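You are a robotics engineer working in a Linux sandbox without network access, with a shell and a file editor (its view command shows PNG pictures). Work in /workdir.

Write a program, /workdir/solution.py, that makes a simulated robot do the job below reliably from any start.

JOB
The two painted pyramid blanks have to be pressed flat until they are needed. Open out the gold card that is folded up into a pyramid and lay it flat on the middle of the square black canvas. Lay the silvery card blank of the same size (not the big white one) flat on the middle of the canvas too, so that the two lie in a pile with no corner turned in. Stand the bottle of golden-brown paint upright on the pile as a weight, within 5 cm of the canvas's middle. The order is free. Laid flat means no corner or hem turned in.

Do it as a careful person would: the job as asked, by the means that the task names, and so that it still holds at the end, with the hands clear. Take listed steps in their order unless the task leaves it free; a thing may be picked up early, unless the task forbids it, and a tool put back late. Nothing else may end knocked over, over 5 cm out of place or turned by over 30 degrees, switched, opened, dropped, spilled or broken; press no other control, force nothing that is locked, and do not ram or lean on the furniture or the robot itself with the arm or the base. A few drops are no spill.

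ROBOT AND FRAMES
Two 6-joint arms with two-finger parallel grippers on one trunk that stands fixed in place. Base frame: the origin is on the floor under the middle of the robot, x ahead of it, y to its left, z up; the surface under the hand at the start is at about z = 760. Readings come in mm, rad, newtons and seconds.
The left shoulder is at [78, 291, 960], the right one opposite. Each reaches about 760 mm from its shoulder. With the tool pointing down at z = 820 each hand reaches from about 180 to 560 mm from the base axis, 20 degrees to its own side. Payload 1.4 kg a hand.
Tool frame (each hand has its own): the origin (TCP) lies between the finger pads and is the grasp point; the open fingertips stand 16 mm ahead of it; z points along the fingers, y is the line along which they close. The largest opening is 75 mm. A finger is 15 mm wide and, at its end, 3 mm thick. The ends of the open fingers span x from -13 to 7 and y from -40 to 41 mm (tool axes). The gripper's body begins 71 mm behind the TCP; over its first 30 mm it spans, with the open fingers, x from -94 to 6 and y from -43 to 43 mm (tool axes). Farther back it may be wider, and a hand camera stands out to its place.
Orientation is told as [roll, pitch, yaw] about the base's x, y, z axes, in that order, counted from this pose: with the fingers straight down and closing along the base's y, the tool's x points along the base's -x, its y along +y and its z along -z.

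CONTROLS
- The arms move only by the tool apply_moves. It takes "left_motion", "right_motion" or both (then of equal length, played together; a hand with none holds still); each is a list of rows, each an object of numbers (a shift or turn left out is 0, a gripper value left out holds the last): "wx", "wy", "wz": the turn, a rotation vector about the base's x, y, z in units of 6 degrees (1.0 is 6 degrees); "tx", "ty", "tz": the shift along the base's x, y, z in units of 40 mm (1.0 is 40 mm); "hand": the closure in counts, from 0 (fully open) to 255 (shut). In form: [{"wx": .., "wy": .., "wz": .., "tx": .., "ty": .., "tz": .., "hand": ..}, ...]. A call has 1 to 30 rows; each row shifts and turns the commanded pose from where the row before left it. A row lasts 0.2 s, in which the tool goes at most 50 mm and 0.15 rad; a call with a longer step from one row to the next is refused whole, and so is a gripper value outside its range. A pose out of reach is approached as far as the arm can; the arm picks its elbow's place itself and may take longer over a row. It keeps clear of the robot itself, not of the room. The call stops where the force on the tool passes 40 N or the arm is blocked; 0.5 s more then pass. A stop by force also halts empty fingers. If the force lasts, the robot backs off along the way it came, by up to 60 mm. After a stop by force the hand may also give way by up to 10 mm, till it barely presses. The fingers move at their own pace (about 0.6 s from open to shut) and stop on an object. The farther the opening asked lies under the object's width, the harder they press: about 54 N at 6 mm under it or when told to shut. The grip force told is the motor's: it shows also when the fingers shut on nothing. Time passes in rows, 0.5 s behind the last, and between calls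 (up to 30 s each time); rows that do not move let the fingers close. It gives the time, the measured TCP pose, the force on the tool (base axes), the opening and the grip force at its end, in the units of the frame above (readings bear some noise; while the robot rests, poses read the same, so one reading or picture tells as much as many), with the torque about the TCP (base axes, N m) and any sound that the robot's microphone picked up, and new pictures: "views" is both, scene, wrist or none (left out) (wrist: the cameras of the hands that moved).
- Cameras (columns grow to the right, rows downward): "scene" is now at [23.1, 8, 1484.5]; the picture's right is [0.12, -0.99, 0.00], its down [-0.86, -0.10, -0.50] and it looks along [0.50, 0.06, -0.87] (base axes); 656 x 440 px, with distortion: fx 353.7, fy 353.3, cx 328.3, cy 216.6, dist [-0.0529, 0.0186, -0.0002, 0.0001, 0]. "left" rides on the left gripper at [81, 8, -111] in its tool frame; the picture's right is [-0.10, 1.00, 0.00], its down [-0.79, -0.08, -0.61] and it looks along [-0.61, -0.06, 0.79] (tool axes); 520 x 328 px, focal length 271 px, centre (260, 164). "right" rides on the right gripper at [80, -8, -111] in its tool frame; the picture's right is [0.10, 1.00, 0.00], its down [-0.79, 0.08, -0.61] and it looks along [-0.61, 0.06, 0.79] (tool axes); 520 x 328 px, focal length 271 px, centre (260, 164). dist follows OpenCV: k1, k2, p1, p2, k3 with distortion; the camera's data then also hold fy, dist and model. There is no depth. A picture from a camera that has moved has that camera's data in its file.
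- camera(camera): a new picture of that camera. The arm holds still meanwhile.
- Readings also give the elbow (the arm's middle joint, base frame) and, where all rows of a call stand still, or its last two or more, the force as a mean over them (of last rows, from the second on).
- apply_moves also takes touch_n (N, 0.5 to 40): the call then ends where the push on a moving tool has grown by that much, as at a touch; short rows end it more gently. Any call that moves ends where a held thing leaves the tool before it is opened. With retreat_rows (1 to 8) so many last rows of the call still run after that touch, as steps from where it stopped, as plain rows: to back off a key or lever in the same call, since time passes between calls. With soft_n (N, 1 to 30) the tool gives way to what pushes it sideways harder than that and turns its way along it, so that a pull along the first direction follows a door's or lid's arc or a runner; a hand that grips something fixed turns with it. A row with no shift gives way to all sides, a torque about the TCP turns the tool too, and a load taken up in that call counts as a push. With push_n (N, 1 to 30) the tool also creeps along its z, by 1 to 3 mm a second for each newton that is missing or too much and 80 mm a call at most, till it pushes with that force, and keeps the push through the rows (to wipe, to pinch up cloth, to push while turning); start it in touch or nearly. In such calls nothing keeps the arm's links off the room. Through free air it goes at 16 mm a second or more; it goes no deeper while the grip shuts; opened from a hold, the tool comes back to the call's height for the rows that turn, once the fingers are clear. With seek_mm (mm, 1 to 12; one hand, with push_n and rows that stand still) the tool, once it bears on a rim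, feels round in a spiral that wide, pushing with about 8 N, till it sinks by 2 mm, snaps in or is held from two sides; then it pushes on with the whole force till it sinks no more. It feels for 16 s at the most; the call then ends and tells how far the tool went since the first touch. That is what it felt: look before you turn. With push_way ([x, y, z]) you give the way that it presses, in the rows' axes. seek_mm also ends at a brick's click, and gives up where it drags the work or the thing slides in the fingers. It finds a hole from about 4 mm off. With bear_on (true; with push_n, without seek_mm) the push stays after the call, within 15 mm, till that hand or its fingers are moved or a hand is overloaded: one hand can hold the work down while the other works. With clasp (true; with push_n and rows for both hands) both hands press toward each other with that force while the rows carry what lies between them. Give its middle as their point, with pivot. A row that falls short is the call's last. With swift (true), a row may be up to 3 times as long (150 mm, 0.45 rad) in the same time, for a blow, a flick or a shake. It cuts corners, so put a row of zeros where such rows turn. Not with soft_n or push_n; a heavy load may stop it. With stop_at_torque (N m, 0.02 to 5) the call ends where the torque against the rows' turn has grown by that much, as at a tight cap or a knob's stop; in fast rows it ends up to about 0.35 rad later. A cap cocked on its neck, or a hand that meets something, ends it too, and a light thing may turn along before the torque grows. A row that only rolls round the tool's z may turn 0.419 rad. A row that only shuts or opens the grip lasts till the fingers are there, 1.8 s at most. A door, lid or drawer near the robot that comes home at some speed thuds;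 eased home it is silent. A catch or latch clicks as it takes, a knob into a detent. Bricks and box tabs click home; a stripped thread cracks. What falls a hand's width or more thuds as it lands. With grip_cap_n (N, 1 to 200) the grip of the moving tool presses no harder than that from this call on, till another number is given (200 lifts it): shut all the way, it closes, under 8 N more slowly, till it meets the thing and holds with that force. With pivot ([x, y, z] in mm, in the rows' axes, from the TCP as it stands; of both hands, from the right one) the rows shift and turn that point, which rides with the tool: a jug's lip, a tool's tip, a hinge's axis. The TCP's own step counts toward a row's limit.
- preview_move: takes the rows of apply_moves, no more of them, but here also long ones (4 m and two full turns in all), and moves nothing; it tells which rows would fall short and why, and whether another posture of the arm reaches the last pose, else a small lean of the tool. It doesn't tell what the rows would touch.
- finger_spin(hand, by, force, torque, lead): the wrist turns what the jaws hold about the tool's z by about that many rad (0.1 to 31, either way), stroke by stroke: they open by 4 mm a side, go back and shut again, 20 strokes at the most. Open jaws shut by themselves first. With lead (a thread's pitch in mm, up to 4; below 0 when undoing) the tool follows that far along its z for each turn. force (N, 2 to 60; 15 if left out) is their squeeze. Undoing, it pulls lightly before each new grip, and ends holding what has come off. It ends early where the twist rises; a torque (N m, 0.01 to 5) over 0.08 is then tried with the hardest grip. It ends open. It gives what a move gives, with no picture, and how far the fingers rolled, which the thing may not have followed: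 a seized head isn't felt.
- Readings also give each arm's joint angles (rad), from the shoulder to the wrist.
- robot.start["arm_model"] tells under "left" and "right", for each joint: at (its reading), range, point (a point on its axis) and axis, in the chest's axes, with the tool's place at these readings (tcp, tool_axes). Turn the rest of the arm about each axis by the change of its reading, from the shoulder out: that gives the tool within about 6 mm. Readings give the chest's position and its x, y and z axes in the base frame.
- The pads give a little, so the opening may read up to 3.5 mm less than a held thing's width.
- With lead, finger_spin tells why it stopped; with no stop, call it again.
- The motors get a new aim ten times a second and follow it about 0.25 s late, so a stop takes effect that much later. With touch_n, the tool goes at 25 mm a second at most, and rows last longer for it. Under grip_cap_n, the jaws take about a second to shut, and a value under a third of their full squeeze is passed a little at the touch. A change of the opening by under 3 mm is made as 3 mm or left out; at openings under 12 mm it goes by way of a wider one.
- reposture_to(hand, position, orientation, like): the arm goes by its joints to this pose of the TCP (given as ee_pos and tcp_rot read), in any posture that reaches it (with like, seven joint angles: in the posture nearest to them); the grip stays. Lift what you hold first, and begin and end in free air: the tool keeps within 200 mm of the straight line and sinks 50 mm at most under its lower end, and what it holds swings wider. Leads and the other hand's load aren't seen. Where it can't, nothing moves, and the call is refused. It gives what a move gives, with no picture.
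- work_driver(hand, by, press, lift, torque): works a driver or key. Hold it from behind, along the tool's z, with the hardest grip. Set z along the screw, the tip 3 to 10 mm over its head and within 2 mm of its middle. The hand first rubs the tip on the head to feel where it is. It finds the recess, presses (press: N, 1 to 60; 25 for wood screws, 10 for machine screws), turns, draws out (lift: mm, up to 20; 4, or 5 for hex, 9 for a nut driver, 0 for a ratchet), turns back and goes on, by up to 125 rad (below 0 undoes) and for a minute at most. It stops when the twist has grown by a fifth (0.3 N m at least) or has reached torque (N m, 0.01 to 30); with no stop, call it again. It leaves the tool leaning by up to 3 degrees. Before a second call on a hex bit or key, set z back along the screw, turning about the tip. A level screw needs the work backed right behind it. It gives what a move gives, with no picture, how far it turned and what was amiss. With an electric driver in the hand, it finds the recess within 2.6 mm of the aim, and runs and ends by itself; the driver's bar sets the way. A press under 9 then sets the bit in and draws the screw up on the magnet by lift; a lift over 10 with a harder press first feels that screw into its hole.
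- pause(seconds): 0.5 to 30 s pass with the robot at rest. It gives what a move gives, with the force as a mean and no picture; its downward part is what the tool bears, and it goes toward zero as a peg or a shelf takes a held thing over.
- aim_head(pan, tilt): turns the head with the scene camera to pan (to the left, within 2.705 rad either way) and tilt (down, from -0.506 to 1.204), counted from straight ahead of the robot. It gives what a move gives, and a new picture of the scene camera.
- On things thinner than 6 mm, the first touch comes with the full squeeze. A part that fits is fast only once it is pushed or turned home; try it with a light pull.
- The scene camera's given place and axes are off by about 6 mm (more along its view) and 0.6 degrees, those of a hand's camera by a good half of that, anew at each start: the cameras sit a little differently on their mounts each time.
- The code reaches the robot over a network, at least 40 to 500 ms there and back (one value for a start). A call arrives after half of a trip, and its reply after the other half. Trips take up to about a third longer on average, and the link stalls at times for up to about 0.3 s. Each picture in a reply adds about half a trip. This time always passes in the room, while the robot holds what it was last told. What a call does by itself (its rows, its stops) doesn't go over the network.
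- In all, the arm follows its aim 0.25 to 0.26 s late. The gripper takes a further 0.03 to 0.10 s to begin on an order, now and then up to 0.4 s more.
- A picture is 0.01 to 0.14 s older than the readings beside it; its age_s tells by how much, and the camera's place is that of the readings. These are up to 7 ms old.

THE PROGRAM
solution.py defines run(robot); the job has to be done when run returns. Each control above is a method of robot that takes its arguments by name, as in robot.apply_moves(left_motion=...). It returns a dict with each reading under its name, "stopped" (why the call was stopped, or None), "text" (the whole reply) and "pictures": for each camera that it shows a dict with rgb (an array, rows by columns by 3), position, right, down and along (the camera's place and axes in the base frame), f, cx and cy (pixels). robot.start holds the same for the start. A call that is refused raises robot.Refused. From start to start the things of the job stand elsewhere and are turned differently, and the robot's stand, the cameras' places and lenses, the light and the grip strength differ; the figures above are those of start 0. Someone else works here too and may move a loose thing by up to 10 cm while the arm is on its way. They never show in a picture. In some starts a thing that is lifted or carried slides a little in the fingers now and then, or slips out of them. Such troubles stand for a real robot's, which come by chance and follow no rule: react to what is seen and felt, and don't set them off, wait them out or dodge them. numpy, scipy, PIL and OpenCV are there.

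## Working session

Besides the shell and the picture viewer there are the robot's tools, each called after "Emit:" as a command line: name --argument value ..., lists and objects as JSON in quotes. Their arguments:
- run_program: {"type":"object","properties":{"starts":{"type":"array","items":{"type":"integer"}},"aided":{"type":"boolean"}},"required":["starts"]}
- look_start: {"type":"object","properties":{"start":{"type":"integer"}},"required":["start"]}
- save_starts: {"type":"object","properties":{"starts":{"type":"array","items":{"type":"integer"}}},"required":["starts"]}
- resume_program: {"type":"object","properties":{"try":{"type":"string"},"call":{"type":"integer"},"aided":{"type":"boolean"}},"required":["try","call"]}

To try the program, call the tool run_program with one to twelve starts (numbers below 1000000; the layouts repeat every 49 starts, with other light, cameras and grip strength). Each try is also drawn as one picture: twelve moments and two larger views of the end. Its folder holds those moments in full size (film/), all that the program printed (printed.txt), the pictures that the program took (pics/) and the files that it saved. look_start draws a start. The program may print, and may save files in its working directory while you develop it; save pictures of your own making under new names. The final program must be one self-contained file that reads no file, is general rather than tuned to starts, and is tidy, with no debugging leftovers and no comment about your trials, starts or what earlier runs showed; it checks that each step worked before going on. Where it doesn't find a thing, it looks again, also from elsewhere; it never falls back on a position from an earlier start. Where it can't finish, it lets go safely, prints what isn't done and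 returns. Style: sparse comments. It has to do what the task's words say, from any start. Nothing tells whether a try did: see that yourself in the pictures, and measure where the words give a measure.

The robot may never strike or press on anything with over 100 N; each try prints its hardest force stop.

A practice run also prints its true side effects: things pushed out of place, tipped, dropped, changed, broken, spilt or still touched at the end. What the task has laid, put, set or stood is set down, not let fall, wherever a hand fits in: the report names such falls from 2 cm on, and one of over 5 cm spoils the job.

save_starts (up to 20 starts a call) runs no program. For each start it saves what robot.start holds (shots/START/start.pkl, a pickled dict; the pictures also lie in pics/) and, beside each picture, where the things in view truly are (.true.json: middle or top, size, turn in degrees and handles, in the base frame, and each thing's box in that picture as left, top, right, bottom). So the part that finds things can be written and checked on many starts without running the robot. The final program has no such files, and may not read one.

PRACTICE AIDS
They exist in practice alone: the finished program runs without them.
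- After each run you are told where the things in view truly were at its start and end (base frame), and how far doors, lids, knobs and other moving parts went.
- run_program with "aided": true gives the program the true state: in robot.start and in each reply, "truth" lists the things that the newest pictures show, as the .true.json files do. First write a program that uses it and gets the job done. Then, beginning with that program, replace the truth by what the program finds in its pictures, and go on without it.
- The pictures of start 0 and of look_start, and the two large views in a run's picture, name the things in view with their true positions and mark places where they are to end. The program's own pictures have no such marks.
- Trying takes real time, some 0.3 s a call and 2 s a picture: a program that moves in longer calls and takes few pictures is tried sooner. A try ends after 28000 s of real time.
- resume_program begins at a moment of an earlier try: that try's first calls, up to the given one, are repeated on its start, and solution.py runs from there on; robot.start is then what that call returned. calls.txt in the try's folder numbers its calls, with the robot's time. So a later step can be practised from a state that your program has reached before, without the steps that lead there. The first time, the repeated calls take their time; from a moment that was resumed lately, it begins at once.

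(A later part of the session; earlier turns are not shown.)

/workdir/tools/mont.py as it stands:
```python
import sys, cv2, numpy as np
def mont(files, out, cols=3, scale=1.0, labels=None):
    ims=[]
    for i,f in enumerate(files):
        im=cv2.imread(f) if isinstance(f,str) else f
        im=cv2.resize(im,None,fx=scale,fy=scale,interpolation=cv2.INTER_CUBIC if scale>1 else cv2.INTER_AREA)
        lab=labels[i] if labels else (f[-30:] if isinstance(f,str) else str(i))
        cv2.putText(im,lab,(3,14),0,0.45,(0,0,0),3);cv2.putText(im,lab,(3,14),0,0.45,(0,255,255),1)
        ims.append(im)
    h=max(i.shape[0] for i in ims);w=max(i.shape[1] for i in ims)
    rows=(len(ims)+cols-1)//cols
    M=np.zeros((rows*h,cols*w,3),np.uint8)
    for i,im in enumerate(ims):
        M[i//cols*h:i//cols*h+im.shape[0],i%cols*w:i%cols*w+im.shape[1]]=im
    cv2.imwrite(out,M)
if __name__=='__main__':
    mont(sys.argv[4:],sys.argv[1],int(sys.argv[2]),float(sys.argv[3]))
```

Emit:
run_program --starts '[9,21,10]' --aided true

```text
start 9: the program ran to its end; ended at 29 s after 18 calls; force stops 0; side effects: silver blank is still touched; picture: runs/020_start9/film.png
truly, at the start (base frame, mm): folded gold pyramid middle [726.0, 92.0, 792.0], its own corners [[603.0, 100.0, 767.0], [603.0, 91.0, 767.0], [789.0, -18.0, 762.0], [795.0, 198.0, 762.0]], 73% lying open; middle of the canvas top [362.0, -93.0, 775.0], turned -147.0 degrees; top silver blank middle [672.0, 89.0, 764.0], its own corners [[774.0, -49.0, 764.0], [828.0, 160.0, 761.0], [615.0, 214.0, 767.0], [558.0, 9.0, 766.0]], 100% lying open; gold paint bottle middle [681.0, -335.0, 807.0], turned -103.0 degrees; black canvas panel middle [362.0, -93.0, 768.0], turned -147.0 degrees; dial middle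 [290.0, -520.0, 808.0], turned to 0.0 degrees (shut 0.0, open 355.0); kitchen timer middle [290.0, -520.0, 777.0], turned 100.0 degrees
truly, at the end (base frame, mm): folded gold pyramid middle [717.0, 100.0, 789.0], its own corners [[594.0, 100.0, 761.0], [593.0, 89.0, 763.0], [787.0, -5.0, 760.0], [778.0, 211.0, 760.0]], 74% lying open; middle of the canvas top [362.0, -93.0, 775.0], turned -147.0 degrees; top silver blank middle [680.0, 82.0, 761.0], its own corners [[770.0, -63.0, 761.0], [841.0, 141.0, 761.0], [633.0, 212.0, 761.0], [559.0, 12.0, 763.0]], 100% lying open; gold paint bottle middle [681.0, -335.0, 807.0], turned -103.0 degrees; black canvas panel middle [362.0, -93.0, 768.0], turned -147.0 degrees; big white pyramid blank middle [564.0, 386.0, 761.0], its own corners [[425.0, 544.0, 762.0], [361.0, 284.0, 761.0], [656.0, 236.0, 764.0], [698.0, 495.0, 765.0]], 100% lying open; gold paint cap middle [681.0, -335.0, 849.0], turned -103.0 degrees; dish of gold paint middle [590.0, -430.0, 774.0], turned 90.0 degrees; dish of silver paint middle [690.0, -430.0, 774.0], turned 90.0 degrees
truly, parts that move: dial turns from 0 (shut) to 355 (open) degrees: 0 at the start, 0 to 0 on the way, 0 at the end
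L 30:29.1/2 24:24.3/1 18:23.8/4 12:23.7/5 6:23.5/5 0:23.4/6 -6:22.9/6 -12:22.5/8 -18:22.6/8 -12:24.9/1 -6:25.7/-0 0:25.4/0 6:25.8/-0 12:26.0/1 
R 30:25.3/2 24:18.2/3 18:13.9/5 12:9.5/2 6:4.6/3 0:0.3/3 -6:0.3/4 -12:0.9/5 -18:1.1/6 -12:1.9/-4 -6:1.4/-4 0:1.2/-5 6:5.6/-4 12:11.1/-3

start 21: the program ran to its end; ended at 33 s after 18 calls; force stops 0; side effects: none; picture: runs/020_start21/film.png
truly, at the start (base frame, mm): folded gold pyramid middle [726.0, 192.0, 792.0], its own corners [[603.0, 200.0, 767.0], [603.0, 191.0, 767.0], [789.0, 82.0, 762.0], [795.0, 298.0, 762.0]], 73% lying open; middle of the canvas top [352.0, -2.0, 775.0], turned -176.0 degrees; top silver blank middle [672.0, 189.0, 764.0], its own corners [[774.0, 51.0, 764.0], [828.0, 260.0, 761.0], [615.0, 313.0, 767.0], [558.0, 109.0, 766.0]], 100% lying open; gold paint bottle middle [734.0, -167.0, 807.0], turned 137.0 degrees; black canvas panel middle [352.0, -2.0, 768.0], turned -176.0 degrees; dial middle [290.0, -420.0, 808.0], turned to 0.0 degrees (shut 0.0, open 355.0); kitchen timer middle [290.0, -420.0, 777.0], turned 100.0 degrees
truly, at the end (base frame, mm): folded gold pyramid middle [719.0, 196.0, 789.0], its own corners [[595.0, 200.0, 762.0], [594.0, 186.0, 763.0], [787.0, 90.0, 760.0], [783.0, 305.0, 760.0]], 74% lying open; middle of the canvas top [352.0, -2.0, 775.0], turned -176.0 degrees; top silver blank middle [674.0, 187.0, 761.0], its own corners [[772.0, 47.0, 761.0], [832.0, 254.0, 760.0], [620.0, 313.0, 763.0], [557.0, 110.0, 763.0]], 100% lying open; gold paint bottle middle [734.0, -167.0, 807.0], turned 137.0 degrees; black canvas panel middle [352.0, -2.0, 768.0], turned -176.0 degrees; big white pyramid blank middle [564.0, 486.0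, 761.0], its own corners [[426.0, 644.0, 762.0], [361.0, 384.0, 761.0], [656.0, 336.0, 764.0], [698.0, 595.0, 765.0]], 100% lying open; gold paint cap middle [734.0, -167.0, 849.0], turned 137.0 degrees; dish of gold paint middle [590.0, -330.0, 774.0], turned 90.0 degrees; dish of silver paint middle [690.0, -330.0, 774.0], turned 90.0 degrees
truly, parts that move: dial turns from 0 (shut) to 355 (open) degrees: 0 at the start, 0 to 0 on the way, 0 at the end
L 30:27.6/2 24:21.5/2 18:15.5/2 12:9.1/2 6:3.9/2 0:0.8/4 -6:0.5/4 -12:-0.4/5 -18:-0.5/5 -12:1.0/-2 -6:1.2/-1 0:2.1/-3 6:2.7/-2 12:7.9/-4 
R 30:28.1/1 24:21.1/2 18:13.5/4 12:10.0/4 6:3.4/3 0:0.6/7 -6:0.5/5 -12:0.0/6 -18:-0.5/9 -12:0.8/-1 -6:1.7/-4 0:1.6/-3 6:4.9/-4 12:11.2/-3

start 10: the program ran to its end; ended at 32 s after 18 calls; force stops 0; side effects: none; picture: runs/020_start10/film.png
truly, at the start (base frame, mm): folded gold pyramid middle [726.0, 142.0, 792.0], its own corners [[603.0, 150.0, 767.0], [603.0, 141.0, 767.0], [789.0, 32.0, 762.0], [795.0, 248.0, 762.0]], 73% lying open; middle of the canvas top [312.0, -2.0, 775.0], turned -93.0 degrees; top silver blank middle [672.0, 139.0, 764.0], its own corners [[774.0, 1.0, 764.0], [828.0, 210.0, 761.0], [615.0, 264.0, 767.0], [558.0, 59.0, 766.0]], 100% lying open; gold paint bottle middle [762.0, -267.0, 807.0], turned -79.0 degrees; black canvas panel middle [312.0, -2.0, 768.0], turned -93.0 degrees; dial middle [290.0, -470.0, 808.0], turned to 0.0 degrees (shut 0.0, open 355.0); kitchen timer middle [290.0, -470.0, 777.0], turned 100.0 degrees; brush rinsing jar middle [450.0, -500.0, 807.0], turned 90.0 degrees; dish of gold paint middle [590.0, -380.0, 774.0], turned 90.0 degrees
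truly, at the end (base frame, mm): folded gold pyramid middle [726.0, 142.0, 792.0], its own corners [[603.0, 150.0, 767.0], [603.0, 141.0, 767.0], [789.0, 32.0, 762.0], [795.0, 248.0, 762.0]], 73% lying open; middle of the canvas top [312.0, -2.0, 775.0], turned -93.0 degrees; top silver blank middle [673.0, 139.0, 761.0], its own corners [[774.0, 0.0, 761.0], [830.0, 209.0, 761.0], [617.0, 264.0, 763.0], [558.0, 59.0, 763.0]], 100% lying open; gold paint bottle middle [762.0, -267.0, 807.0], turned -79.0 degrees; big white pyramid blank middle [564.0, 436.0, 761.0], its own corners [[425.0, 594.0, 762.0], [361.0, 334.0, 761.0], [656.0, 286.0, 764.0], [698.0, 545.0, 765.0]], 100% lying open; black canvas panel middle [312.0, -2.0, 768.0], turned -93.0 degrees; gold paint cap middle [762.0, -267.0, 849.0], turned -79.0 degrees; dish of gold paint middle [590.0, -380.0, 774.0], turned 90.0 degrees
truly, parts that move: dial turns from 0 (shut) to 355 (open) degrees: 0 at the start, 0 to 0 on the way, 0 at the end
L 30:27.9/2 24:22.2/3 18:15.8/3 12:9.8/4 6:3.4/2 0:2.6/3 -6:2.0/5 -12:1.8/5 -18:1.4/7 -12:3.1/-3 -6:3.3/-2 0:3.8/-2 6:4.5/-4 12:9.2/-1 
R 30:25.2/2 24:19.3/3 18:13.9/2 12:9.4/1 6:3.9/2 0:-1.8/3 -6:-5.9/5 -12:-6.0/5 -18:-6.4/6 -12:-5.3/-3 -6:-4.9/-5 0:0.3/-3 6:5.0/-6 12:12.2/-3
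```

```bash
cd /workdir; ls; cat src/a_motion.py
```

```text
__pycache__
dev.py
exp1.py
lib0.py
pics
runs
shots
solution.py
src
start0
tools
view
import cv2
import numpy as np
from scipy.optimize import least_squares
from scipy.spatial.transform import Rotation

UP = np.array([0.0, 0.0, 1.0])
TOOL_DOWN = np.diag([-1.0, 1.0, -1.0])
JOINTS = [0, 1, 3, 4, 5, 6]
FRICTION_LAG = np.array([4, 15, 8, 6, 6, 5]) / 1000
SHUT = 255


class Trouble(Exception):
    """A step cannot be done."""


def rot(vector):
    return Rotation.from_rotvec(vector).as_matrix()


def rotvec(matrix):
    return Rotation.from_matrix(matrix).as_rotvec()


def rot_z(degrees):
    return rot(np.radians(degrees) * UP)


def heading(degrees):
    return rot_z(degrees)[:, 0]


def azimuth(vector):
    return np.degrees(np.arctan2(vector[1], vector[0]))


def wrap(degrees, period=360.0):
    return (degrees + period / 2) % period - period / 2


def at_height(point, z):
    return np.array([point[0], point[1], z], float)


def flat_distance(a, b):
    return float(np.hypot(a[0] - b[0], a[1] - b[1]))


def tool(az, tilt, roll=0.0):
    """Fingers leaning by tilt towards az; roll +90 puts the camera on their left."""
    return rot_z(az) @ rot([0, -np.radians(tilt), 0]) @ TOOL_DOWN @ rot_z(roll)


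def counts(opening):
    return int(round(SHUT * (1 - opening / 75)))


class Arm:
    """One arm's kinematics, and the pose that it was last told."""

    def __init__(self, start, side):
        model = start["arm_model"][side]
        origin, axes = np.array(start["chest position"]), np.array(start["chest axes"])
        self.side = side
        self.zero = np.array(model["at"])[JOINTS]
        self.limits = np.array(model["range"])[JOINTS]
        self.points = np.array(model["point"])[JOINTS] @ axes + origin
        self.axes = np.array(model["axis"])[JOINTS] @ axes
        self.axes /= np.linalg.norm(self.axes, axis=1)[:, None]
        self.tcp = np.array(model["tcp"]) @ axes + origin
        self.frame = Rotation.from_matrix((np.array(model["tool_axes"]) @ axes).T).as_matrix()
        self.sync(start)

    def chain(self, q):
        turns = rot(self.axes * (np.asarray(q) - self.zero)[:, None])
        R, shift, points, axes = np.eye(3), np.zeros(3), [], []
        for point, axis, turn in zip(self.points, self.axes, turns):
            points.append(R @ point + shift)
            axes.append(R @ axis)
            shift = shift + R @ (point - turn @ point)
            R = R @ turn
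        return R @ self.tcp + shift, R @ self.frame, np.array(points), np.array(axes)

    def pose(self, q=None):
        return self.chain(self.q if q is None else q)[:2]

    def track(self, p, R, q, margin=0.04):
        """Joint angles for the pose, found from q on, and what they miss it by."""
        for _ in range(40):
            now, frame, points, axes = self.chain(q)
            error = np.r_[p - now, 200 * rotvec(R @ frame.T)]
            if np.linalg.norm(error) < 0.1:
                break
            jac = np.r_[np.cross(axes, now - points).T, 200 * axes.T]
            step = np.linalg.solve(jac.T @ jac + 50 * np.eye(6), jac.T @ error)
            step *= min(1, 0.5 / max(abs(step).max(), 1e-9))
            before, q = q, np.clip(q + step, self.limits[:, 0] + margin, self.limits[:, 1] - margin)
            if abs(q - before).max() < 1e-4:
                break
        return q, np.linalg.norm(error)

    def solve(self, p, R):
        """Joint angles for the pose, or None."""
        swing = -np.radians(self.bearing(p - 150 * R[:, 2]))
        for roll in (0.0, 1.5, -1.5):
            q, miss = self.track(p, R, np.array([swing, 0.6, 1.5, 0.5, 1.57, roll]))
            if miss < 1:
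                return q
        return None

    def bearing(self, point):
        return azimuth(point - self.points[0])

    def measured(self, reply):
        angles = Rotation.from_euler("xyz", reply[self.side + "_tcp_rot"])
        return np.array(reply[self.side + "_ee_pos"]), angles.as_matrix() @ TOOL_DOWN

    def sync(self, reply):
        self.told = self.measured(reply)
        self.q = self.track(*self.told, np.array(reply[self.side + "_joint angles"])[JOINTS], 0)[0]
        self.lead = np.zeros(6)

    def line(self, p, R=None, step=30.0, q=None):
        """Joint angles along a straight move, or None where it leaves the reach."""
        q = self.q if q is None else q
        p0, R0 = self.pose(q)
        turn = np.zeros(3) if R is None else rotvec(R @ R0.T)
        count = int(max(np.linalg.norm(p - p0) / step, np.linalg.norm(turn) / min(0.1, step / 200))) + 1
        path = []
        for share in np.arange(1, count + 1) / count:
            q, miss = self.track(p0 + share * (p - p0), rot(share * turn) @ R0, q)
            if miss > 2:
                return None
            path.append(q)
        return path

    def swing(self, goal, q=None):
        """Joint angles along a move by the joints."""
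        q = self.q if q is None else q
        fine = [q + s * (goal - q) for s in np.linspace(0, 1, 13)]
        poses = [self.pose(each) for each in fine]
        rows = max(max(np.linalg.norm(b[0] - a[0]) / 36, np.linalg.norm(rotvec(b[1] @ a[1].T)) / 0.11)
                   for a, b in zip(poses, poses[1:]))
        count = int(12 * rows) + 1
        return [q + (i + 1) / count * (goal - q) for i in range(count)]

    def row(self, q):
        """The next row, leading each joint by the lag that its friction causes."""
        self.lead = np.clip(self.lead + 4 * (q - self.q), -FRICTION_LAG, FRICTION_LAG)
        self.q = q
        p, R = self.pose(q + self.lead)
        values = np.r_[(p - self.told[0]) / 40, np.degrees(rotvec(R @ self.told[1].T)) / 6]
        self.told = p, R
        return dict(zip(("tx", "ty", "tz", "wx", "wy", "wz"), map(float, values)))


class Body:
    """Plays joint paths on the robot and keeps its latest reply."""

    def __init__(self, robot):
        self.robot, self.reply = robot, robot.start
        self.left, self.right = Arm(robot.start, "left"), Arm(robot.start, "right")

    def play(self, paths, hand=None, rest=0, views=None, **options):
        """True if the paths were played to their ends."""
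        if any(path is None for path in paths.values()):
            raise Trouble("a pose is out of reach")
        length = max(map(len, paths.values())) + rest
        for first in range(0, length, 30):
            call = dict(options)
            for arm, path in paths.items():
                rows = [arm.row(path[min(i, len(path) - 1)]) for i in range(first, min(first + 30, length))]
                if hand is not None:
                    rows[0]["hand"] = hand
                call[arm.side + "_motion"] = rows
            if views and first + 30 >= length:
                call["views"] = views
            self.reply = self.robot.apply_moves(**call)
            if self.reply["stopped"] or "out of reach" in self.reply["text"]:
                for arm in paths:
                    arm.sync(self.reply)
                return False
        return True

    def slide(self, arm, p, R=None, step=30.0, **options):
        return self.play({arm: arm.line(p, R, step)}, **options)

    def shift(self, arm, by, step=30.0, **options):
        return self.slide(arm, arm.pose()[0] + by, None, step, **options)

    def grip(self, arm, hand, rest=3, **options):
        return self.play({arm: [arm.q]}, hand, rest, **options)

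    def opening(self, arm):
        return self.reply[arm.side + "_opening"]
```

```bash
cd /workdir; cat src/b_view.py; cat dev.py; cat exp1.py; cat solution.py
```

```text
from a_motion import *


class View:
    """A picture with its camera."""

    def __init__(self, picture, shift=(0, 0, 0)):
        self.rgb = picture["rgb"].astype(np.float32)
        self.origin = np.array(picture["position"], float) + shift
        self.axes = np.array([picture["right"], picture["down"], picture["along"]], float)
        self.focal = np.array([picture["f"], picture.get("fy", picture["f"])])
        self.centre = np.array([picture["cx"], picture["cy"]]) - 0.5
        self.k1, self.k2 = picture.get("dist", (0, 0))[:2]

    def bulge(self, xy):
        r2 = np.minimum((xy ** 2).sum(-1, keepdims=True), 2)
        return 1 + r2 * (self.k1 + r2 * self.k2)

    def project(self, points):
        local = (points - self.origin) @ self.axes.T
        xy = local[..., :2] / np.maximum(local[..., 2:], 1)
        return xy * self.bulge(xy) * self.focal + self.centre

    def ray(self, pixels):
        seen = xy = (np.asarray(pixels, float) - self.centre) / self.focal
        for _ in range(5):
            xy = seen / self.bulge(xy)
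        return xy @ self.axes[:2] + self.axes[2]

    def hit(self, pixels, z):
        ray = self.ray(pixels)
        return self.origin + ray * (z - self.origin[2]) / ray[..., 2:]

    def channel(self, weights, blur=0.7):
        return cv2.GaussianBlur(self.rgb @ np.float32(weights), (0, 0), blur)


RED, GREEN, BLUE = np.eye(3)


def sample(image, pixels):
    flat = np.float32(pixels).reshape(-1, 2)
    padded = np.resize(flat, (-(-len(flat) // 1024), 1024, 2))
    values = cv2.remap(image, padded, None, cv2.INTER_LINEAR, borderMode=cv2.BORDER_REPLICATE)
    return values.reshape(-1, *image.shape[2:])[:len(flat)].reshape(pixels.shape[:-1] + image.shape[2:])


def grid(*axes):
    return np.stack(np.meshgrid(*axes, indexing="ij"), -1).reshape(-1, len(axes))


def find_corner(view, corner, diagonal):
    """Pixel of a light card's square corner near where it is expected, or None."""
    light = view.channel(GREEN)
    pixel = view.project(corner)
    edges = [view.project(corner + 50 * heading(diagonal + turn)) - pixel for turn in (45, -45)]
    angles = [np.arctan2(e[1], e[0]) for e in edges]
    inward = np.sign(np.sin(angles[1] - angles[0]))
    steps = np.linspace(4, 44, 11)[:, None]
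    for reach, pitch, gap, fan in ((75, 2.5, 2.5, 13), (3, 0.5, 1.2, 41)):
        spots = pixel + grid(*[np.arange(-reach, reach + pitch, pitch)] * 2)
        scores = []
        for angle, side in zip(angles, (inward, -inward)):
            turned = angle + np.linspace(-0.3, 0.3, fan)
            along = np.stack([np.cos(turned), np.sin(turned)], -1)[:, None]
            across = side * gap * along[..., ::-1] * [-1, 1]
            points = spots[:, None, None] + steps * along
            step = sample(light, points + across) - sample(light, points - across)
            scores.append(np.tanh(step / 70).mean(-1).max(-1))
        best = np.argmax(scores[0] + scores[1])
        pixel = spots[best]
    return pixel if min(scores[0][best], scores[1][best]) > 0.2 else None


def find_fingertip(view, tip, knuckle):
    """Pixel of the dark fingertip near where it is expected, or None."""
    red = view.channel(RED)
    (u, v), root = np.round(view.project(tip)).astype(int), np.round(view.project(knuckle)).astype(int)
    left, top = u - 40, v - 22
    window = red[top:root[1] + 10, left:u + 30]
    dark, ground = np.percentile(window[-20:], 15), np.percentile(window[:10], 20)
    if ground < dark + 50:
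        return None
    _, labels = cv2.connectedComponents(np.uint8(window < 0.6 * dark + 0.4 * ground))
    finger = np.bincount(labels[-20:].ravel(), minlength=2)[1:].argmax() + 1
    rows, columns = np.nonzero(labels == finger)
    if len(rows) < 100:
        return None
    pixel = np.array([left + columns[rows <= rows.min() + 3].mean(), top + rows.min()])
    return pixel if np.linalg.norm(pixel - (u, v)) < 20 else None
# dev helpers: logging, truth, resume
import sys,pickle,glob,copy
sys.path.insert(0,'/workdir/src')
from a_motion import *
np.set_printoptions(suppress=True,linewidth=200)
class Dev(Body):
    def __init__(s,robot,resume=None,verbose=True):
        s.T={};s.hist={};s.v=verbose
        if resume:
            s.robot,s.reply=robot,robot.start
            H=pickle.load(open(glob.glob('/workdir/runs/'+resume+'*/state.pkl')[0],'rb'))
            k=min(H,key=lambda t:abs(t-s.reply['t']));s.left,s.right,s.T=copy.deepcopy(H[k]);s.hist={t:v for t,v in H.items() if t<=k}
        else: Body.__init__(s,robot)
        s.truth(True)
    def truth(s,quiet=False,r=None):
        for t in (r or s.reply).get('truth') or []:
            old=s.T.get(t['name']);s.T[t['name']]=t
            if not quiet and 'own_corners' in t and (old is None or old['own_corners']!=t['own_corners'] or old['top_z']!=t['top_z']):
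                print('    T',t['name'][:10],(np.array(t['own_corners'])-[0,0,760]).astype(int).tolist(),t['top_z']-760,t['lies_open'])
    def play(s,paths,hand=None,rest=0,views=None,tag=None,**o):
        want={a:a.pose(p[-1]) for a,p in paths.items() if p is not None}
        ok=Body.play(s,paths,hand,rest,views,**o)
        for a,(p,R) in want.items():
            pm,Rm=a.measured(s.reply)
            if tag or not ok: print(f"{tag} {a.side[0]} t={s.reply['t']} {p.round(0)} err {(pm-p).round(0)} rot {np.degrees(rotvec(Rm@R.T)).round(1)} F {np.round(s.reply[a.side+'_contact_force'])} o {s.opening(a)}",'' if ok else 'STOP '+str(s.reply['stopped']))
        if views: s.truth(not s.v)
        s.hist[s.reply['t']]=copy.deepcopy((s.left,s.right,s.T));pickle.dump(s.hist,open('state.pkl','wb'))
        return ok
    def jump(s,goals,**o):
        P={}
        for a,(p,R) in goals.items():
            q=a.solve(np.array(p,float),R)
            if q is None: raise Trouble(f'no IK {a.side} {p}')
            P[a]=a.swing(q)
        return s.play(P,**o)
    def park(s):
        s.jump({s.left:([260,470,1000],tool(35,10)),s.right:([260,-470,1000],tool(-35,10))})
        s.reply=s.robot.aim_head(pan=0.0,tilt=0.95);s.truth(True)
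    def silver(s):
        C=np.array(s.T['top silver blank']['own_corners'],float)
        return C,at_height(C.mean(0),760),azimuth(C[0]+C[1]-C[2]-C[3])
    def canvas(s):
        t=s.T['black canvas panel'];return at_height(t['centre'],776),t['yaw']
    def apex(s):
        t=s.T['folded gold pyramid'];C=np.array(t['own_corners'],float)
        r=least_squares(lambda a:np.linalg.norm(C-a,axis=1)-152.7,np.r_[C.mean(0)[:2],t['top_z']+1]).x
        return at_height(r,t['top_z']),azimuth(C[2]+C[3]-C[0]-C[1])
import sys
sys.path.insert(0,'/workdir')
from dev import *
SPH=np.array([[0,0,0,14],[-15,0,-35,28],[-44,0,-86,60],[-44,0,-140,40],[-44,0,-175,42],[88,0,-120,30],[35,0,-115,20.]])
REC=[]
def rec(b,tag):
    P={k:{a:(cv2.imencode('.png',v)[1] if a=='rgb' else v) for a,v in p.items()} for k,p in b.reply['pictures'].items()}
    REC.append((tag,P,copy.deepcopy(b.T),{k:v for k,v in b.reply.items() if k not in('pictures','truth','text')}));pickle.dump(REC,open('rec.pkl','wb'))
def travel(b,goals,**o):
    P={}
    for arm,(p,R) in goals.items():
        p=np.array(p,float);p0,R0=arm.pose();path=[arm.q]
        if p0[2]<930: path+=arm.line(at_height(p0,935),step=35) or []
        q=arm.solve(at_height(p,max(p[2],935)),R)
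        if q is None: raise Trouble('travel')
        path+=arm.swing(q,path[-1]);path+=arm.line(p,step=30,q=path[-1]);P[arm]=path[1:]
    return b.play(P,**o)
def park(b):
    travel(b,{b.left:([260,470,1020],tool(35,15)),b.right:([260,-470,1020],tool(-35,15))})
    b.reply=b.robot.aim_head(pan=0.0,tilt=0.95);b.truth(True)
def sag(b,arm): return arm.measured(b.reply)[0][2]-arm.pose()[0][2]
def touch(b,arm,p,depth,**o):
    b.slide(arm,p+18*UP,step=15);free=sag(b,arm)
    for below in (2,8,14,20,26):
        b.slide(arm,p-below*UP,step=6);held=sag(b,arm)-free
        if held>3.5: break
    print('touch',arm.side,'free',round(free,1),'surface at',round(held-below,1))
    b.slide(arm,p+(held-below-depth)*UP,step=4,**o)
    return held-below
def inside(p,cen,yaw): return 135-abs((p-cen)@rot_z(yaw))[...,:2].max(-1)
def run(robot):
    b=Dev(robot,verbose=False);L,Rt=b.left,b.right
    park(b);rec(b,'survey')
    C,m,a=b.silver();cen,yaw=b.canvas();off=10
    for room in range(0,130,10):
        c=C[3]+room*heading(a-10)
        if inside(c-np.outer(np.arange(0,81,10),heading(a+45+off)),cen,yaw).max()<-18: break
    print('room',room)
    pin=m+rot_z(a)@[-75,62,0];R=tool(L.bearing(pin)-25,42,60);pl=pin-16*R[:,2]
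    goals={L:(pl+40*UP,R)}
    if room:
        pr=m+rot_z(a)@[-72,-68,0];R2=tool(Rt.bearing(pr)+10,42,90);pr=pr-16*R2[:,2];goals[Rt]=(pr+40*UP,R2)
    travel(b,goals,hand=255)
    touch(b,L,pl,8,tag='pin')
    if room:
        touch(b,Rt,pr,8,tag='pin2');D=room*heading(a-10)
        b.play({L:L.line(L.pose()[0]+D,step=8),Rt:Rt.line(Rt.pose()[0]+D,step=8)},tag='room',views='wrist')
        b.shift(Rt,45*UP,views='wrist')
        C2,m2,a2=b.silver();print('room result',(m2-m-D).round(),round(a2-a),(C2[3]-C[3]-D).round())
    else: b.grip(L,255,rest=0,views='wrist')
    C,m,a=b.silver()
    az=a+45+off;d=heading(az);w=30;Rs=tool(az,57,90);tip=Rs@np.array([2,-np.sign(Rs[2,1])*w/2,16]);c=at_height(C[3],762)
    if room: b.slide(Rt,c-22*d-tip+40*UP,Rs,hand=counts(w),views='wrist')
    else: travel(b,{Rt:(c-22*d-tip+40*UP,Rs)},hand=counts(w),views='wrist')
    rec(b,'hover')
    touch(b,Rt,c-22*d-tip,1.5,views='wrist',tag='down');rec(b,'down')
    b.shift(Rt,48*d,step=4,views='wrist',tag='push');rec(b,'push')
    b.shift(Rt,6*UP,hand=255,rest=4,views='wrist',tag='grip');rec(b,'grip')
    if b.opening(Rt)<0.5: return
    b.shift(L,[-20,20,50]);travel(b,{L:([260,470,1020],tool(35,15))})
    p=at_height(Rt.pose()[0],803);b.slide(Rt,p,step=10,views='wrist',tag='lift')
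    C,m,a=b.silver();arm=m-at_height(p,760)
    for s,turn in ((0.2,0),(0.35,0),(0.45,5),(0.55,30),(0.75,55),(1,70)):
        b.slide(Rt,at_height(m+s*(cen-m),803)-rot_z(turn)@arm,rot_z(turn)@Rs,step=12,views='both',tag='c');rec(b,'carry')
        C2,m2,a2=b.silver();A,g=b.apex();print('   ',s,'z',C2[:,2]-760,'off',(m2-m-s*(cen-m))[:2].round(),round(a2-a-turn),'gold',(rot_z(-a2)@(A-m2)).round(),round(g-a2),'canvas',(b.canvas()[0]-cen)[:2])
    end=Rt.pose()[0]
    b.slide(Rt,at_height(end,796),hand=counts(16),rest=3)
    b.shift(Rt,-40*heading(az+70),step=10)
    park(b);rec(b,'placed')
    C,m,a=b.silver();print('silver off',(m-cen).round(),a+45,'apex',b.apex())
import sys
sys.path.insert(0,'/workdir')
from exp1 import *
def run(robot):
    b=Dev(robot,verbose=False);L,Rt=b.left,b.right
    park(b)
    C,m,a=b.silver()
    pin=m+rot_z(a)@[-75,62,0];R=tool(L.bearing(pin)-15,42,70);pl=pin-16*R[:,2]
    az=Rt.bearing(C[3]);Rs=tool(az,55,90);pr=at_height(C[3],761)-28*heading(az)-Rs@[5,-21,16]
    travel(b,{L:(pl+40*UP,R),Rt:(pr+40*UP,Rs)},hand=255)
    b.grip(Rt,counts(40));o={L:'',Rt:''}
    for above in (30,24,18,12,6,0,-6,-12,-18,-12,-6,0,6,12):
        b.play({L:L.line(pl+above*UP,step=6),Rt:Rt.line(pr+above*UP,step=6)})
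        for arm,p in((L,pl),(Rt,pr)): o[arm]+=f"{above}:{arm.measured(b.reply)[0][2]-p[2]:.1f}/{b.reply[arm.side+'_contact_force'][2]:.0f} "
    print('L',o[L]);print('R',o[Rt])
```

```bash
cd /workdir; cat tools/rec.py tools/last.py tools/layouts.py; ls runs | tail -60; ls shots/0 shots/0/pics; python tools/layouts.py | head -60
```

```text
import sys,glob,pickle,cv2,numpy as np,re
sys.path.insert(0,'/workdir/tools')
from mont import mont
def load(pattern,tags,cam):
    out=[]
    for r in sorted(glob.glob('/workdir/runs/'+pattern+'*')):
        try: R=pickle.load(open(r+'/rec.pkl','rb'))
        except Exception: continue
        for tag,P,T,rep in R:
            if re.fullmatch(tags,tag) and cam in P:
                p=dict(P[cam]);p['rgb']=cv2.imdecode(p['rgb'],1);out.append((r.split('/')[-1],tag,p,T,rep))
    return out
if __name__=='__main__':
    # pattern tags cam cols scale [x0 y0 x1 y1]
    D=load(*sys.argv[1:4]);box=list(map(int,sys.argv[6:10]))
    ims=[d[2]['rgb'][:,:,::-1].copy() for d in D]
    if box: ims=[i[box[1]:box[3],box[0]:box[2]] for i in ims]
    mont(ims,'/workdir/view/a.png',int(sys.argv[4]),float(sys.argv[5]),[d[0].replace('start','')+' '+d[1] for d in D])
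import sys,glob,os,re
sys.path.insert(0,'/workdir/tools')
from mont import mont
import cv2
# usage: last.py run(or -) cols scale pattern...   (pattern like 005_left, or 'left' for all left pics)
run=sorted(glob.glob('/workdir/runs/*'))[-1] if sys.argv[1]=='-' else glob.glob('/workdir/runs/'+sys.argv[1]+'*')[0]
F=[]
for p in sys.argv[4:]:
    F+=[f for f in sorted(glob.glob(run+'/pics/*.png')) if re.search(p,os.path.basename(f)) and not os.path.basename(f).startswith('000')]
ims=[cv2.imread(f) for f in F]
ims=[cv2.resize(i,(489,328),interpolation=cv2.INTER_AREA) if i.shape[1]>600 and any(j.shape[1]<600 for j in ims) else i for i in ims]
mont(ims,'/workdir/view/a.png',int(sys.argv[2]),float(sys.argv[3]),[os.path.basename(f)[:-4] for f in F])
print(run,len(F))
import json,glob,numpy as np,pickle
def things(s):
    T={}
    for f in glob.glob(f'/workdir/shots/{s}/pics/*.true.json'):
        for t in json.load(open(f))['things']: T[t['name']]=t
    return T
if __name__=='__main__':
  for s in range(49):
    T=things(s)
    g=T.get('folded gold pyramid');v=T.get('top silver blank');c=T.get('black canvas panel');b=T.get('gold paint bottle');w=T.get('big white pyramid blank')
    o=f'{s:2d} '
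    if v:
        C=np.array(v['own_corners']);m=C.mean(0);d=(C[0]+C[1]-C[2]-C[3]);a=np.arctan2(d[1],d[0]);o+=f'sil {m[:2].round()} {np.degrees(a):4.0f} z{C[:,2].astype(int)-760} '
        if g:
            G=(np.array(g['own_corners'])-m)[:,:2]@np.array([[np.cos(a),-np.sin(a)],[np.sin(a),np.cos(a)]]);o+=f'g {G.round().astype(int).tolist()} '
    if c:o+=f"can {c['centre'][:2]} {c['yaw']} "
    if b:o+=f"bot {b['centre'][:2]} "
    if w:o+=f"w {np.array(w['own_corners'])[2,:2]}"
    print(o.replace('.0','').replace('.',''))
002_start1
005_start0
006_start0
007_start0
008_start0
009_start0
010_start0
011_start3
012_start0
013_start0
014_start0
015_start0
015_start10
015_start26
015_start3
016_start0
017_start0
018_start1
018_start13
018_start16
018_start3
018_start5
019_start21
019_start26
019_start9
020_start10
020_start21
020_start9
shots/0:
pics
start.pkl

shots/0/pics:
000_left.json
000_left.png
000_left.true.json
000_right.json
000_right.png
000_right.true.json
000_scene.json
000_scene.png
000_scene.true.json
 0 sil [694 133]  -15 z[4 1 7 6] g [[-92, -7], [-90, -15], [118, -74], [69, 136]] can [343, 19] -5 bot [597, -277] 
 1 sil [694 134]  -15 z[4 1 7 6] g [[-92, -7], [-90, -16], [118, -74], [69, 136]] can [378, 105] -94 bot [594, -261] w [656 286]
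 2 sil [694 183]  -15 z[4 1 7 6] g [[-92, -7], [-90, -15], [118, -74], [69, 136]] can [381, 165] -99 bot [715, -106] 
 3 sil [694  84]  -15 z[4 1 7 6] g [[-92, -7], [-90, -16], [118, -74], [69, 136]] can [353, 15] 13 bot [692, -254] 
 4 sil [644  84]  -15 z[4 1 7 6] g [[-92, -7], [-90, -16], [118, -74], [69, 136]] can [296, 1] 78 bot [543, -156] w [606 236]
 5 sil [694 133]  -14 z[1 0 3 3] g [[-93, -6], [-90, -17], [118, -74], [70, 136]] can [415, 56] -92 bot [667, -150] 
 6 sil [694  34]  -15 z[4 1 7 6] g [[-92, -7], [-90, -16], [118, -74], [69, 136]] can [327, 16] 95 bot [647, -166] 
 7 sil [644  83]  -15 z[4 1 7 6] g [[-92, -7], [-90, -15], [118, -74], [69, 136]] can [285, 1] -1 bot [703, -250] w [606 236]
 8 sil [644 134]  -15 z[4 1 7 6] g [[-92, -7], [-90, -16], [118, -74], [69, 136]] can [303, 25] -81 bot [622, -195] w [606 286]
 9 sil [694  84]  -15 z[4 1 7 6] g [[-92, -7], [-90, -16], [118, -74], [69, 136]] can [362, -93] -147 bot [681, -335] 
10 sil [694 134]  -15 z[4 1 7 6] g [[-92, -7], [-90, -16], [118, -74], [69, 136]] can [312, -2] -93 bot [762, -267] 
11 sil [538 302]   30 z[4 1 7 6] g [[-93, -6], [-90, -16], [117, -73], [68, 136]] can [474, -112] 130 bot [672, -29] w [403 383]
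12 sil [644  84]  -15 z[4 1 7 6] g [[-92, -7], [-90, -16], [118, -74], [69, 136]] can [269, 28] 90 bot [485, -202] w [606 236]
13 sil [694 133]  -15 z[4 1 7 6] g [[-92, -7], [-90, -15], [118, -74], [69, 136]] can [387, 95] -2 bot [747, -178] 
14 sil [694 134]  -15 z[4 1 7 6] g [[-92, -7], [-90, -16], [118, -74], [69, 136]] can [385, -37] 88 bot [691, -281] 
15 sil [694 134]  -15 z[4 1 7 6] g [[-92, -7], [-90, -16], [118, -74], [69, 136]] can [387, 45] 81 bot [747, -212] 
16 sil [694 134]  -15 z[4 1 7 6] g [[-92, -7], [-90, -16], [118, -74], [69, 136]] can [352, 102] -174 bot [732, -223] w [656 286]
17 sil [694 183]  -15 z[4 1 7 6] g [[-92, -7], [-90, -15], [118, -74], [69, 136]] can [386, 182] -95 bot [478, -40] w [656 336]
18 sil [694  84]  -15 z[1 0 3 3] g [[-93, -6], [-91, -18], [118, -74], [69, 136]] can [363, 39] 126 bot [680, -185] w [656 236]
19 sil [644 183]  -14 z[1 0 3 3] g [[-93, -6], [-90, -17], [118, -74], [70, 136]] can [366, 4] 90 bot [629, -228] 
20 sil [644  83]  -15 z[4 1 7 6] g [[-92, -7], [-90, -15], [118, -74], [69, 136]] can [344, 28] 95 bot [497, -301] w [606 236]
21 sil [694 183]  -15 z[4 1 7 6] g [[-92, -7], [-90, -15], [118, -74], [69, 136]] can [352, -2] -176 bot [734, -167] 
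22 sil [644 134]  -15 z[4 1 7 6] g [[-92, -7], [-90, -16], [118, -74], [69, 136]] can [291, 23] 120 bot [389, -265] 
23 sil [644  84]  -15 z[4 1 7 6] g [[-92, -7], [-90, -16], [118, -74], [69, 136]] can [293, 40] 165 bot [392, -249] 
24 sil [644  84]  -15 z[4 1 7 6] g [[-92, -7], [-90, -16], [118, -74], [69, 136]] can [285, -6] -19 bot [522, -220] 
25 sil [694 184]  -15 z[1 0 3 3] g [[-93, -5], [-91, -18], [118, -74], [69, 136]] can [367, 32] -115 bot [727, -221] 
26 sil [694 184]  -15 z[4 1 7 6] g [[-92, -7], [-90, -16], [118, -74], [69, 136]] can [339, -18] -7 bot [591, -220] 
27 sil [694 134]  -15 z[4 1 7 6] g [[-92, -7], [-90, -16], [118, -74], [69, 136]] can [387, 55] -179 bot [749, -196] 
28 sil [694 133]  -15 z[4 1 7 6] g [[-92, -7], [-90, -15], [118, -74], [69, 136]] can [343, 76] 149 
29 sil [694 184]  -15 z[4 1 7 6] g [[-92, -7], [-90, -16], [118, -74], [69, 136]] can [387, 130] -103 w [656 336]
30 sil [694  34]  -15 z[4 1 7 6] g [[-92, -7], [-90, -16], [118, -74], [69, 136]] can [351, 2] -29 bot [582, -251] 
31 sil [644  84]  -15 z[4 1 7 6] g [[-92, -7], [-90, -16], [118, -74], [69, 136]] can [276, 74] 77 bot [410, -191] w [606 236]
32 sil [694 134]  -15 z[4 1 7 6] g [[-92, -7], [-90, -16], [118, -74], [69, 136]] can [361, -39] 105 bot [622, -183] 
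33 sil [644  84]  -15 z[4 1 7 6] g [[-92, -7], [-90, -16], [118, -74], [69, 136]] can [296, 40] 17 bot [464, -186] 
34 sil [694 134]  -15 z[4 1 7 6] g [[-92, -7], [-90, -16], [118, -74], [69, 136]] can [399, 41] -4 bot [619, -212] 
35 sil [694 184]  -15 z[4 1 7 6] g [[-92, -7], [-90, -16], [118, -74], [69, 136]] can [376, 106] 15 bot [523, -167] 
36 sil [694  34]  -15 z[4 1 7 6] g [[-92, -7], [-90, -16], [118, -74], [69, 136]] can [355, 28] -91 bot [628, -379] 
37 sil [694 134]  -15 z[4 1 7 6] g [[-92, -7], [-90, -16], [118, -74], [69, 136]] can [369, 81] -33 bot [756, -197] 
38 sil [694 134]  -15 z[4 1 7 6] g [[-92, -7], [-90, -16], [118, -74], [69, 136]] can [355, -23] -129 bot [622, -122] 
39 sil [644  84]  -15 z[4 1 7 6] g [[-92, -7], [-90, -16], [118, -74], [69, 136]] can [275, 16] 180 bot [449, -318] 
40 sil [644  84]  -15 z[4 1 7 6] g [[-92, -7], [-90, -16], [118, -74], [69, 136]] can [318, 4] 28 bot [433, -305] w [606 236]
41 sil [694 134]  -15 z[4 1 7 6] g [[-92, -7], [-90, -16], [118, -74], [69, 136]] can [367, -34] 57 bot [557, -285] 
42 sil [694 134]  -15 z[4 1 7 6] g [[-92, -7], [-90, -16], [118, -74], [69, 136]] can [375, 6] -153 bot [502, -239] 
43 sil [644  84]  -15 z[4 1 7 6] g [[-92, -7], [-90, -16], [118, -74], [69, 136]] can [326, -50] -164 bot [653, -174] 
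44 sil [694 134]  -15 z[4 1 7 6] g [[-92, -7], [-90, -16], [118, -74], [69, 136]] can [395, 53] 91 bot [671, -103] 
45 sil [694  83]  -15 z[4 1 7 6] g [[-92, -7], [-90, -15], [118, -74], [69, 136]] can [351, 39] -122 bot [621, -219] w [656 236]
46 sil [694 134]  -15 z[4 1 7 6] g [[-92, -7], [-90, -16], [118, -74], [69, 136]] can [392, 71] -84 bot [491, -234] 
47 sil [644  84]  -15 z[4 1 7 6] g [[-92, -7], [-90, -16], [118, -74], [69, 136]] can [291, 27] -72 bot [544, -281] 
48 sil [608 231]   30 z[4 1 7 6] g [[-92, -6], [-90, -16], [117, -74], [69, 136]] can [447, -100] -15 bot [736, -203] w [474 313]
```

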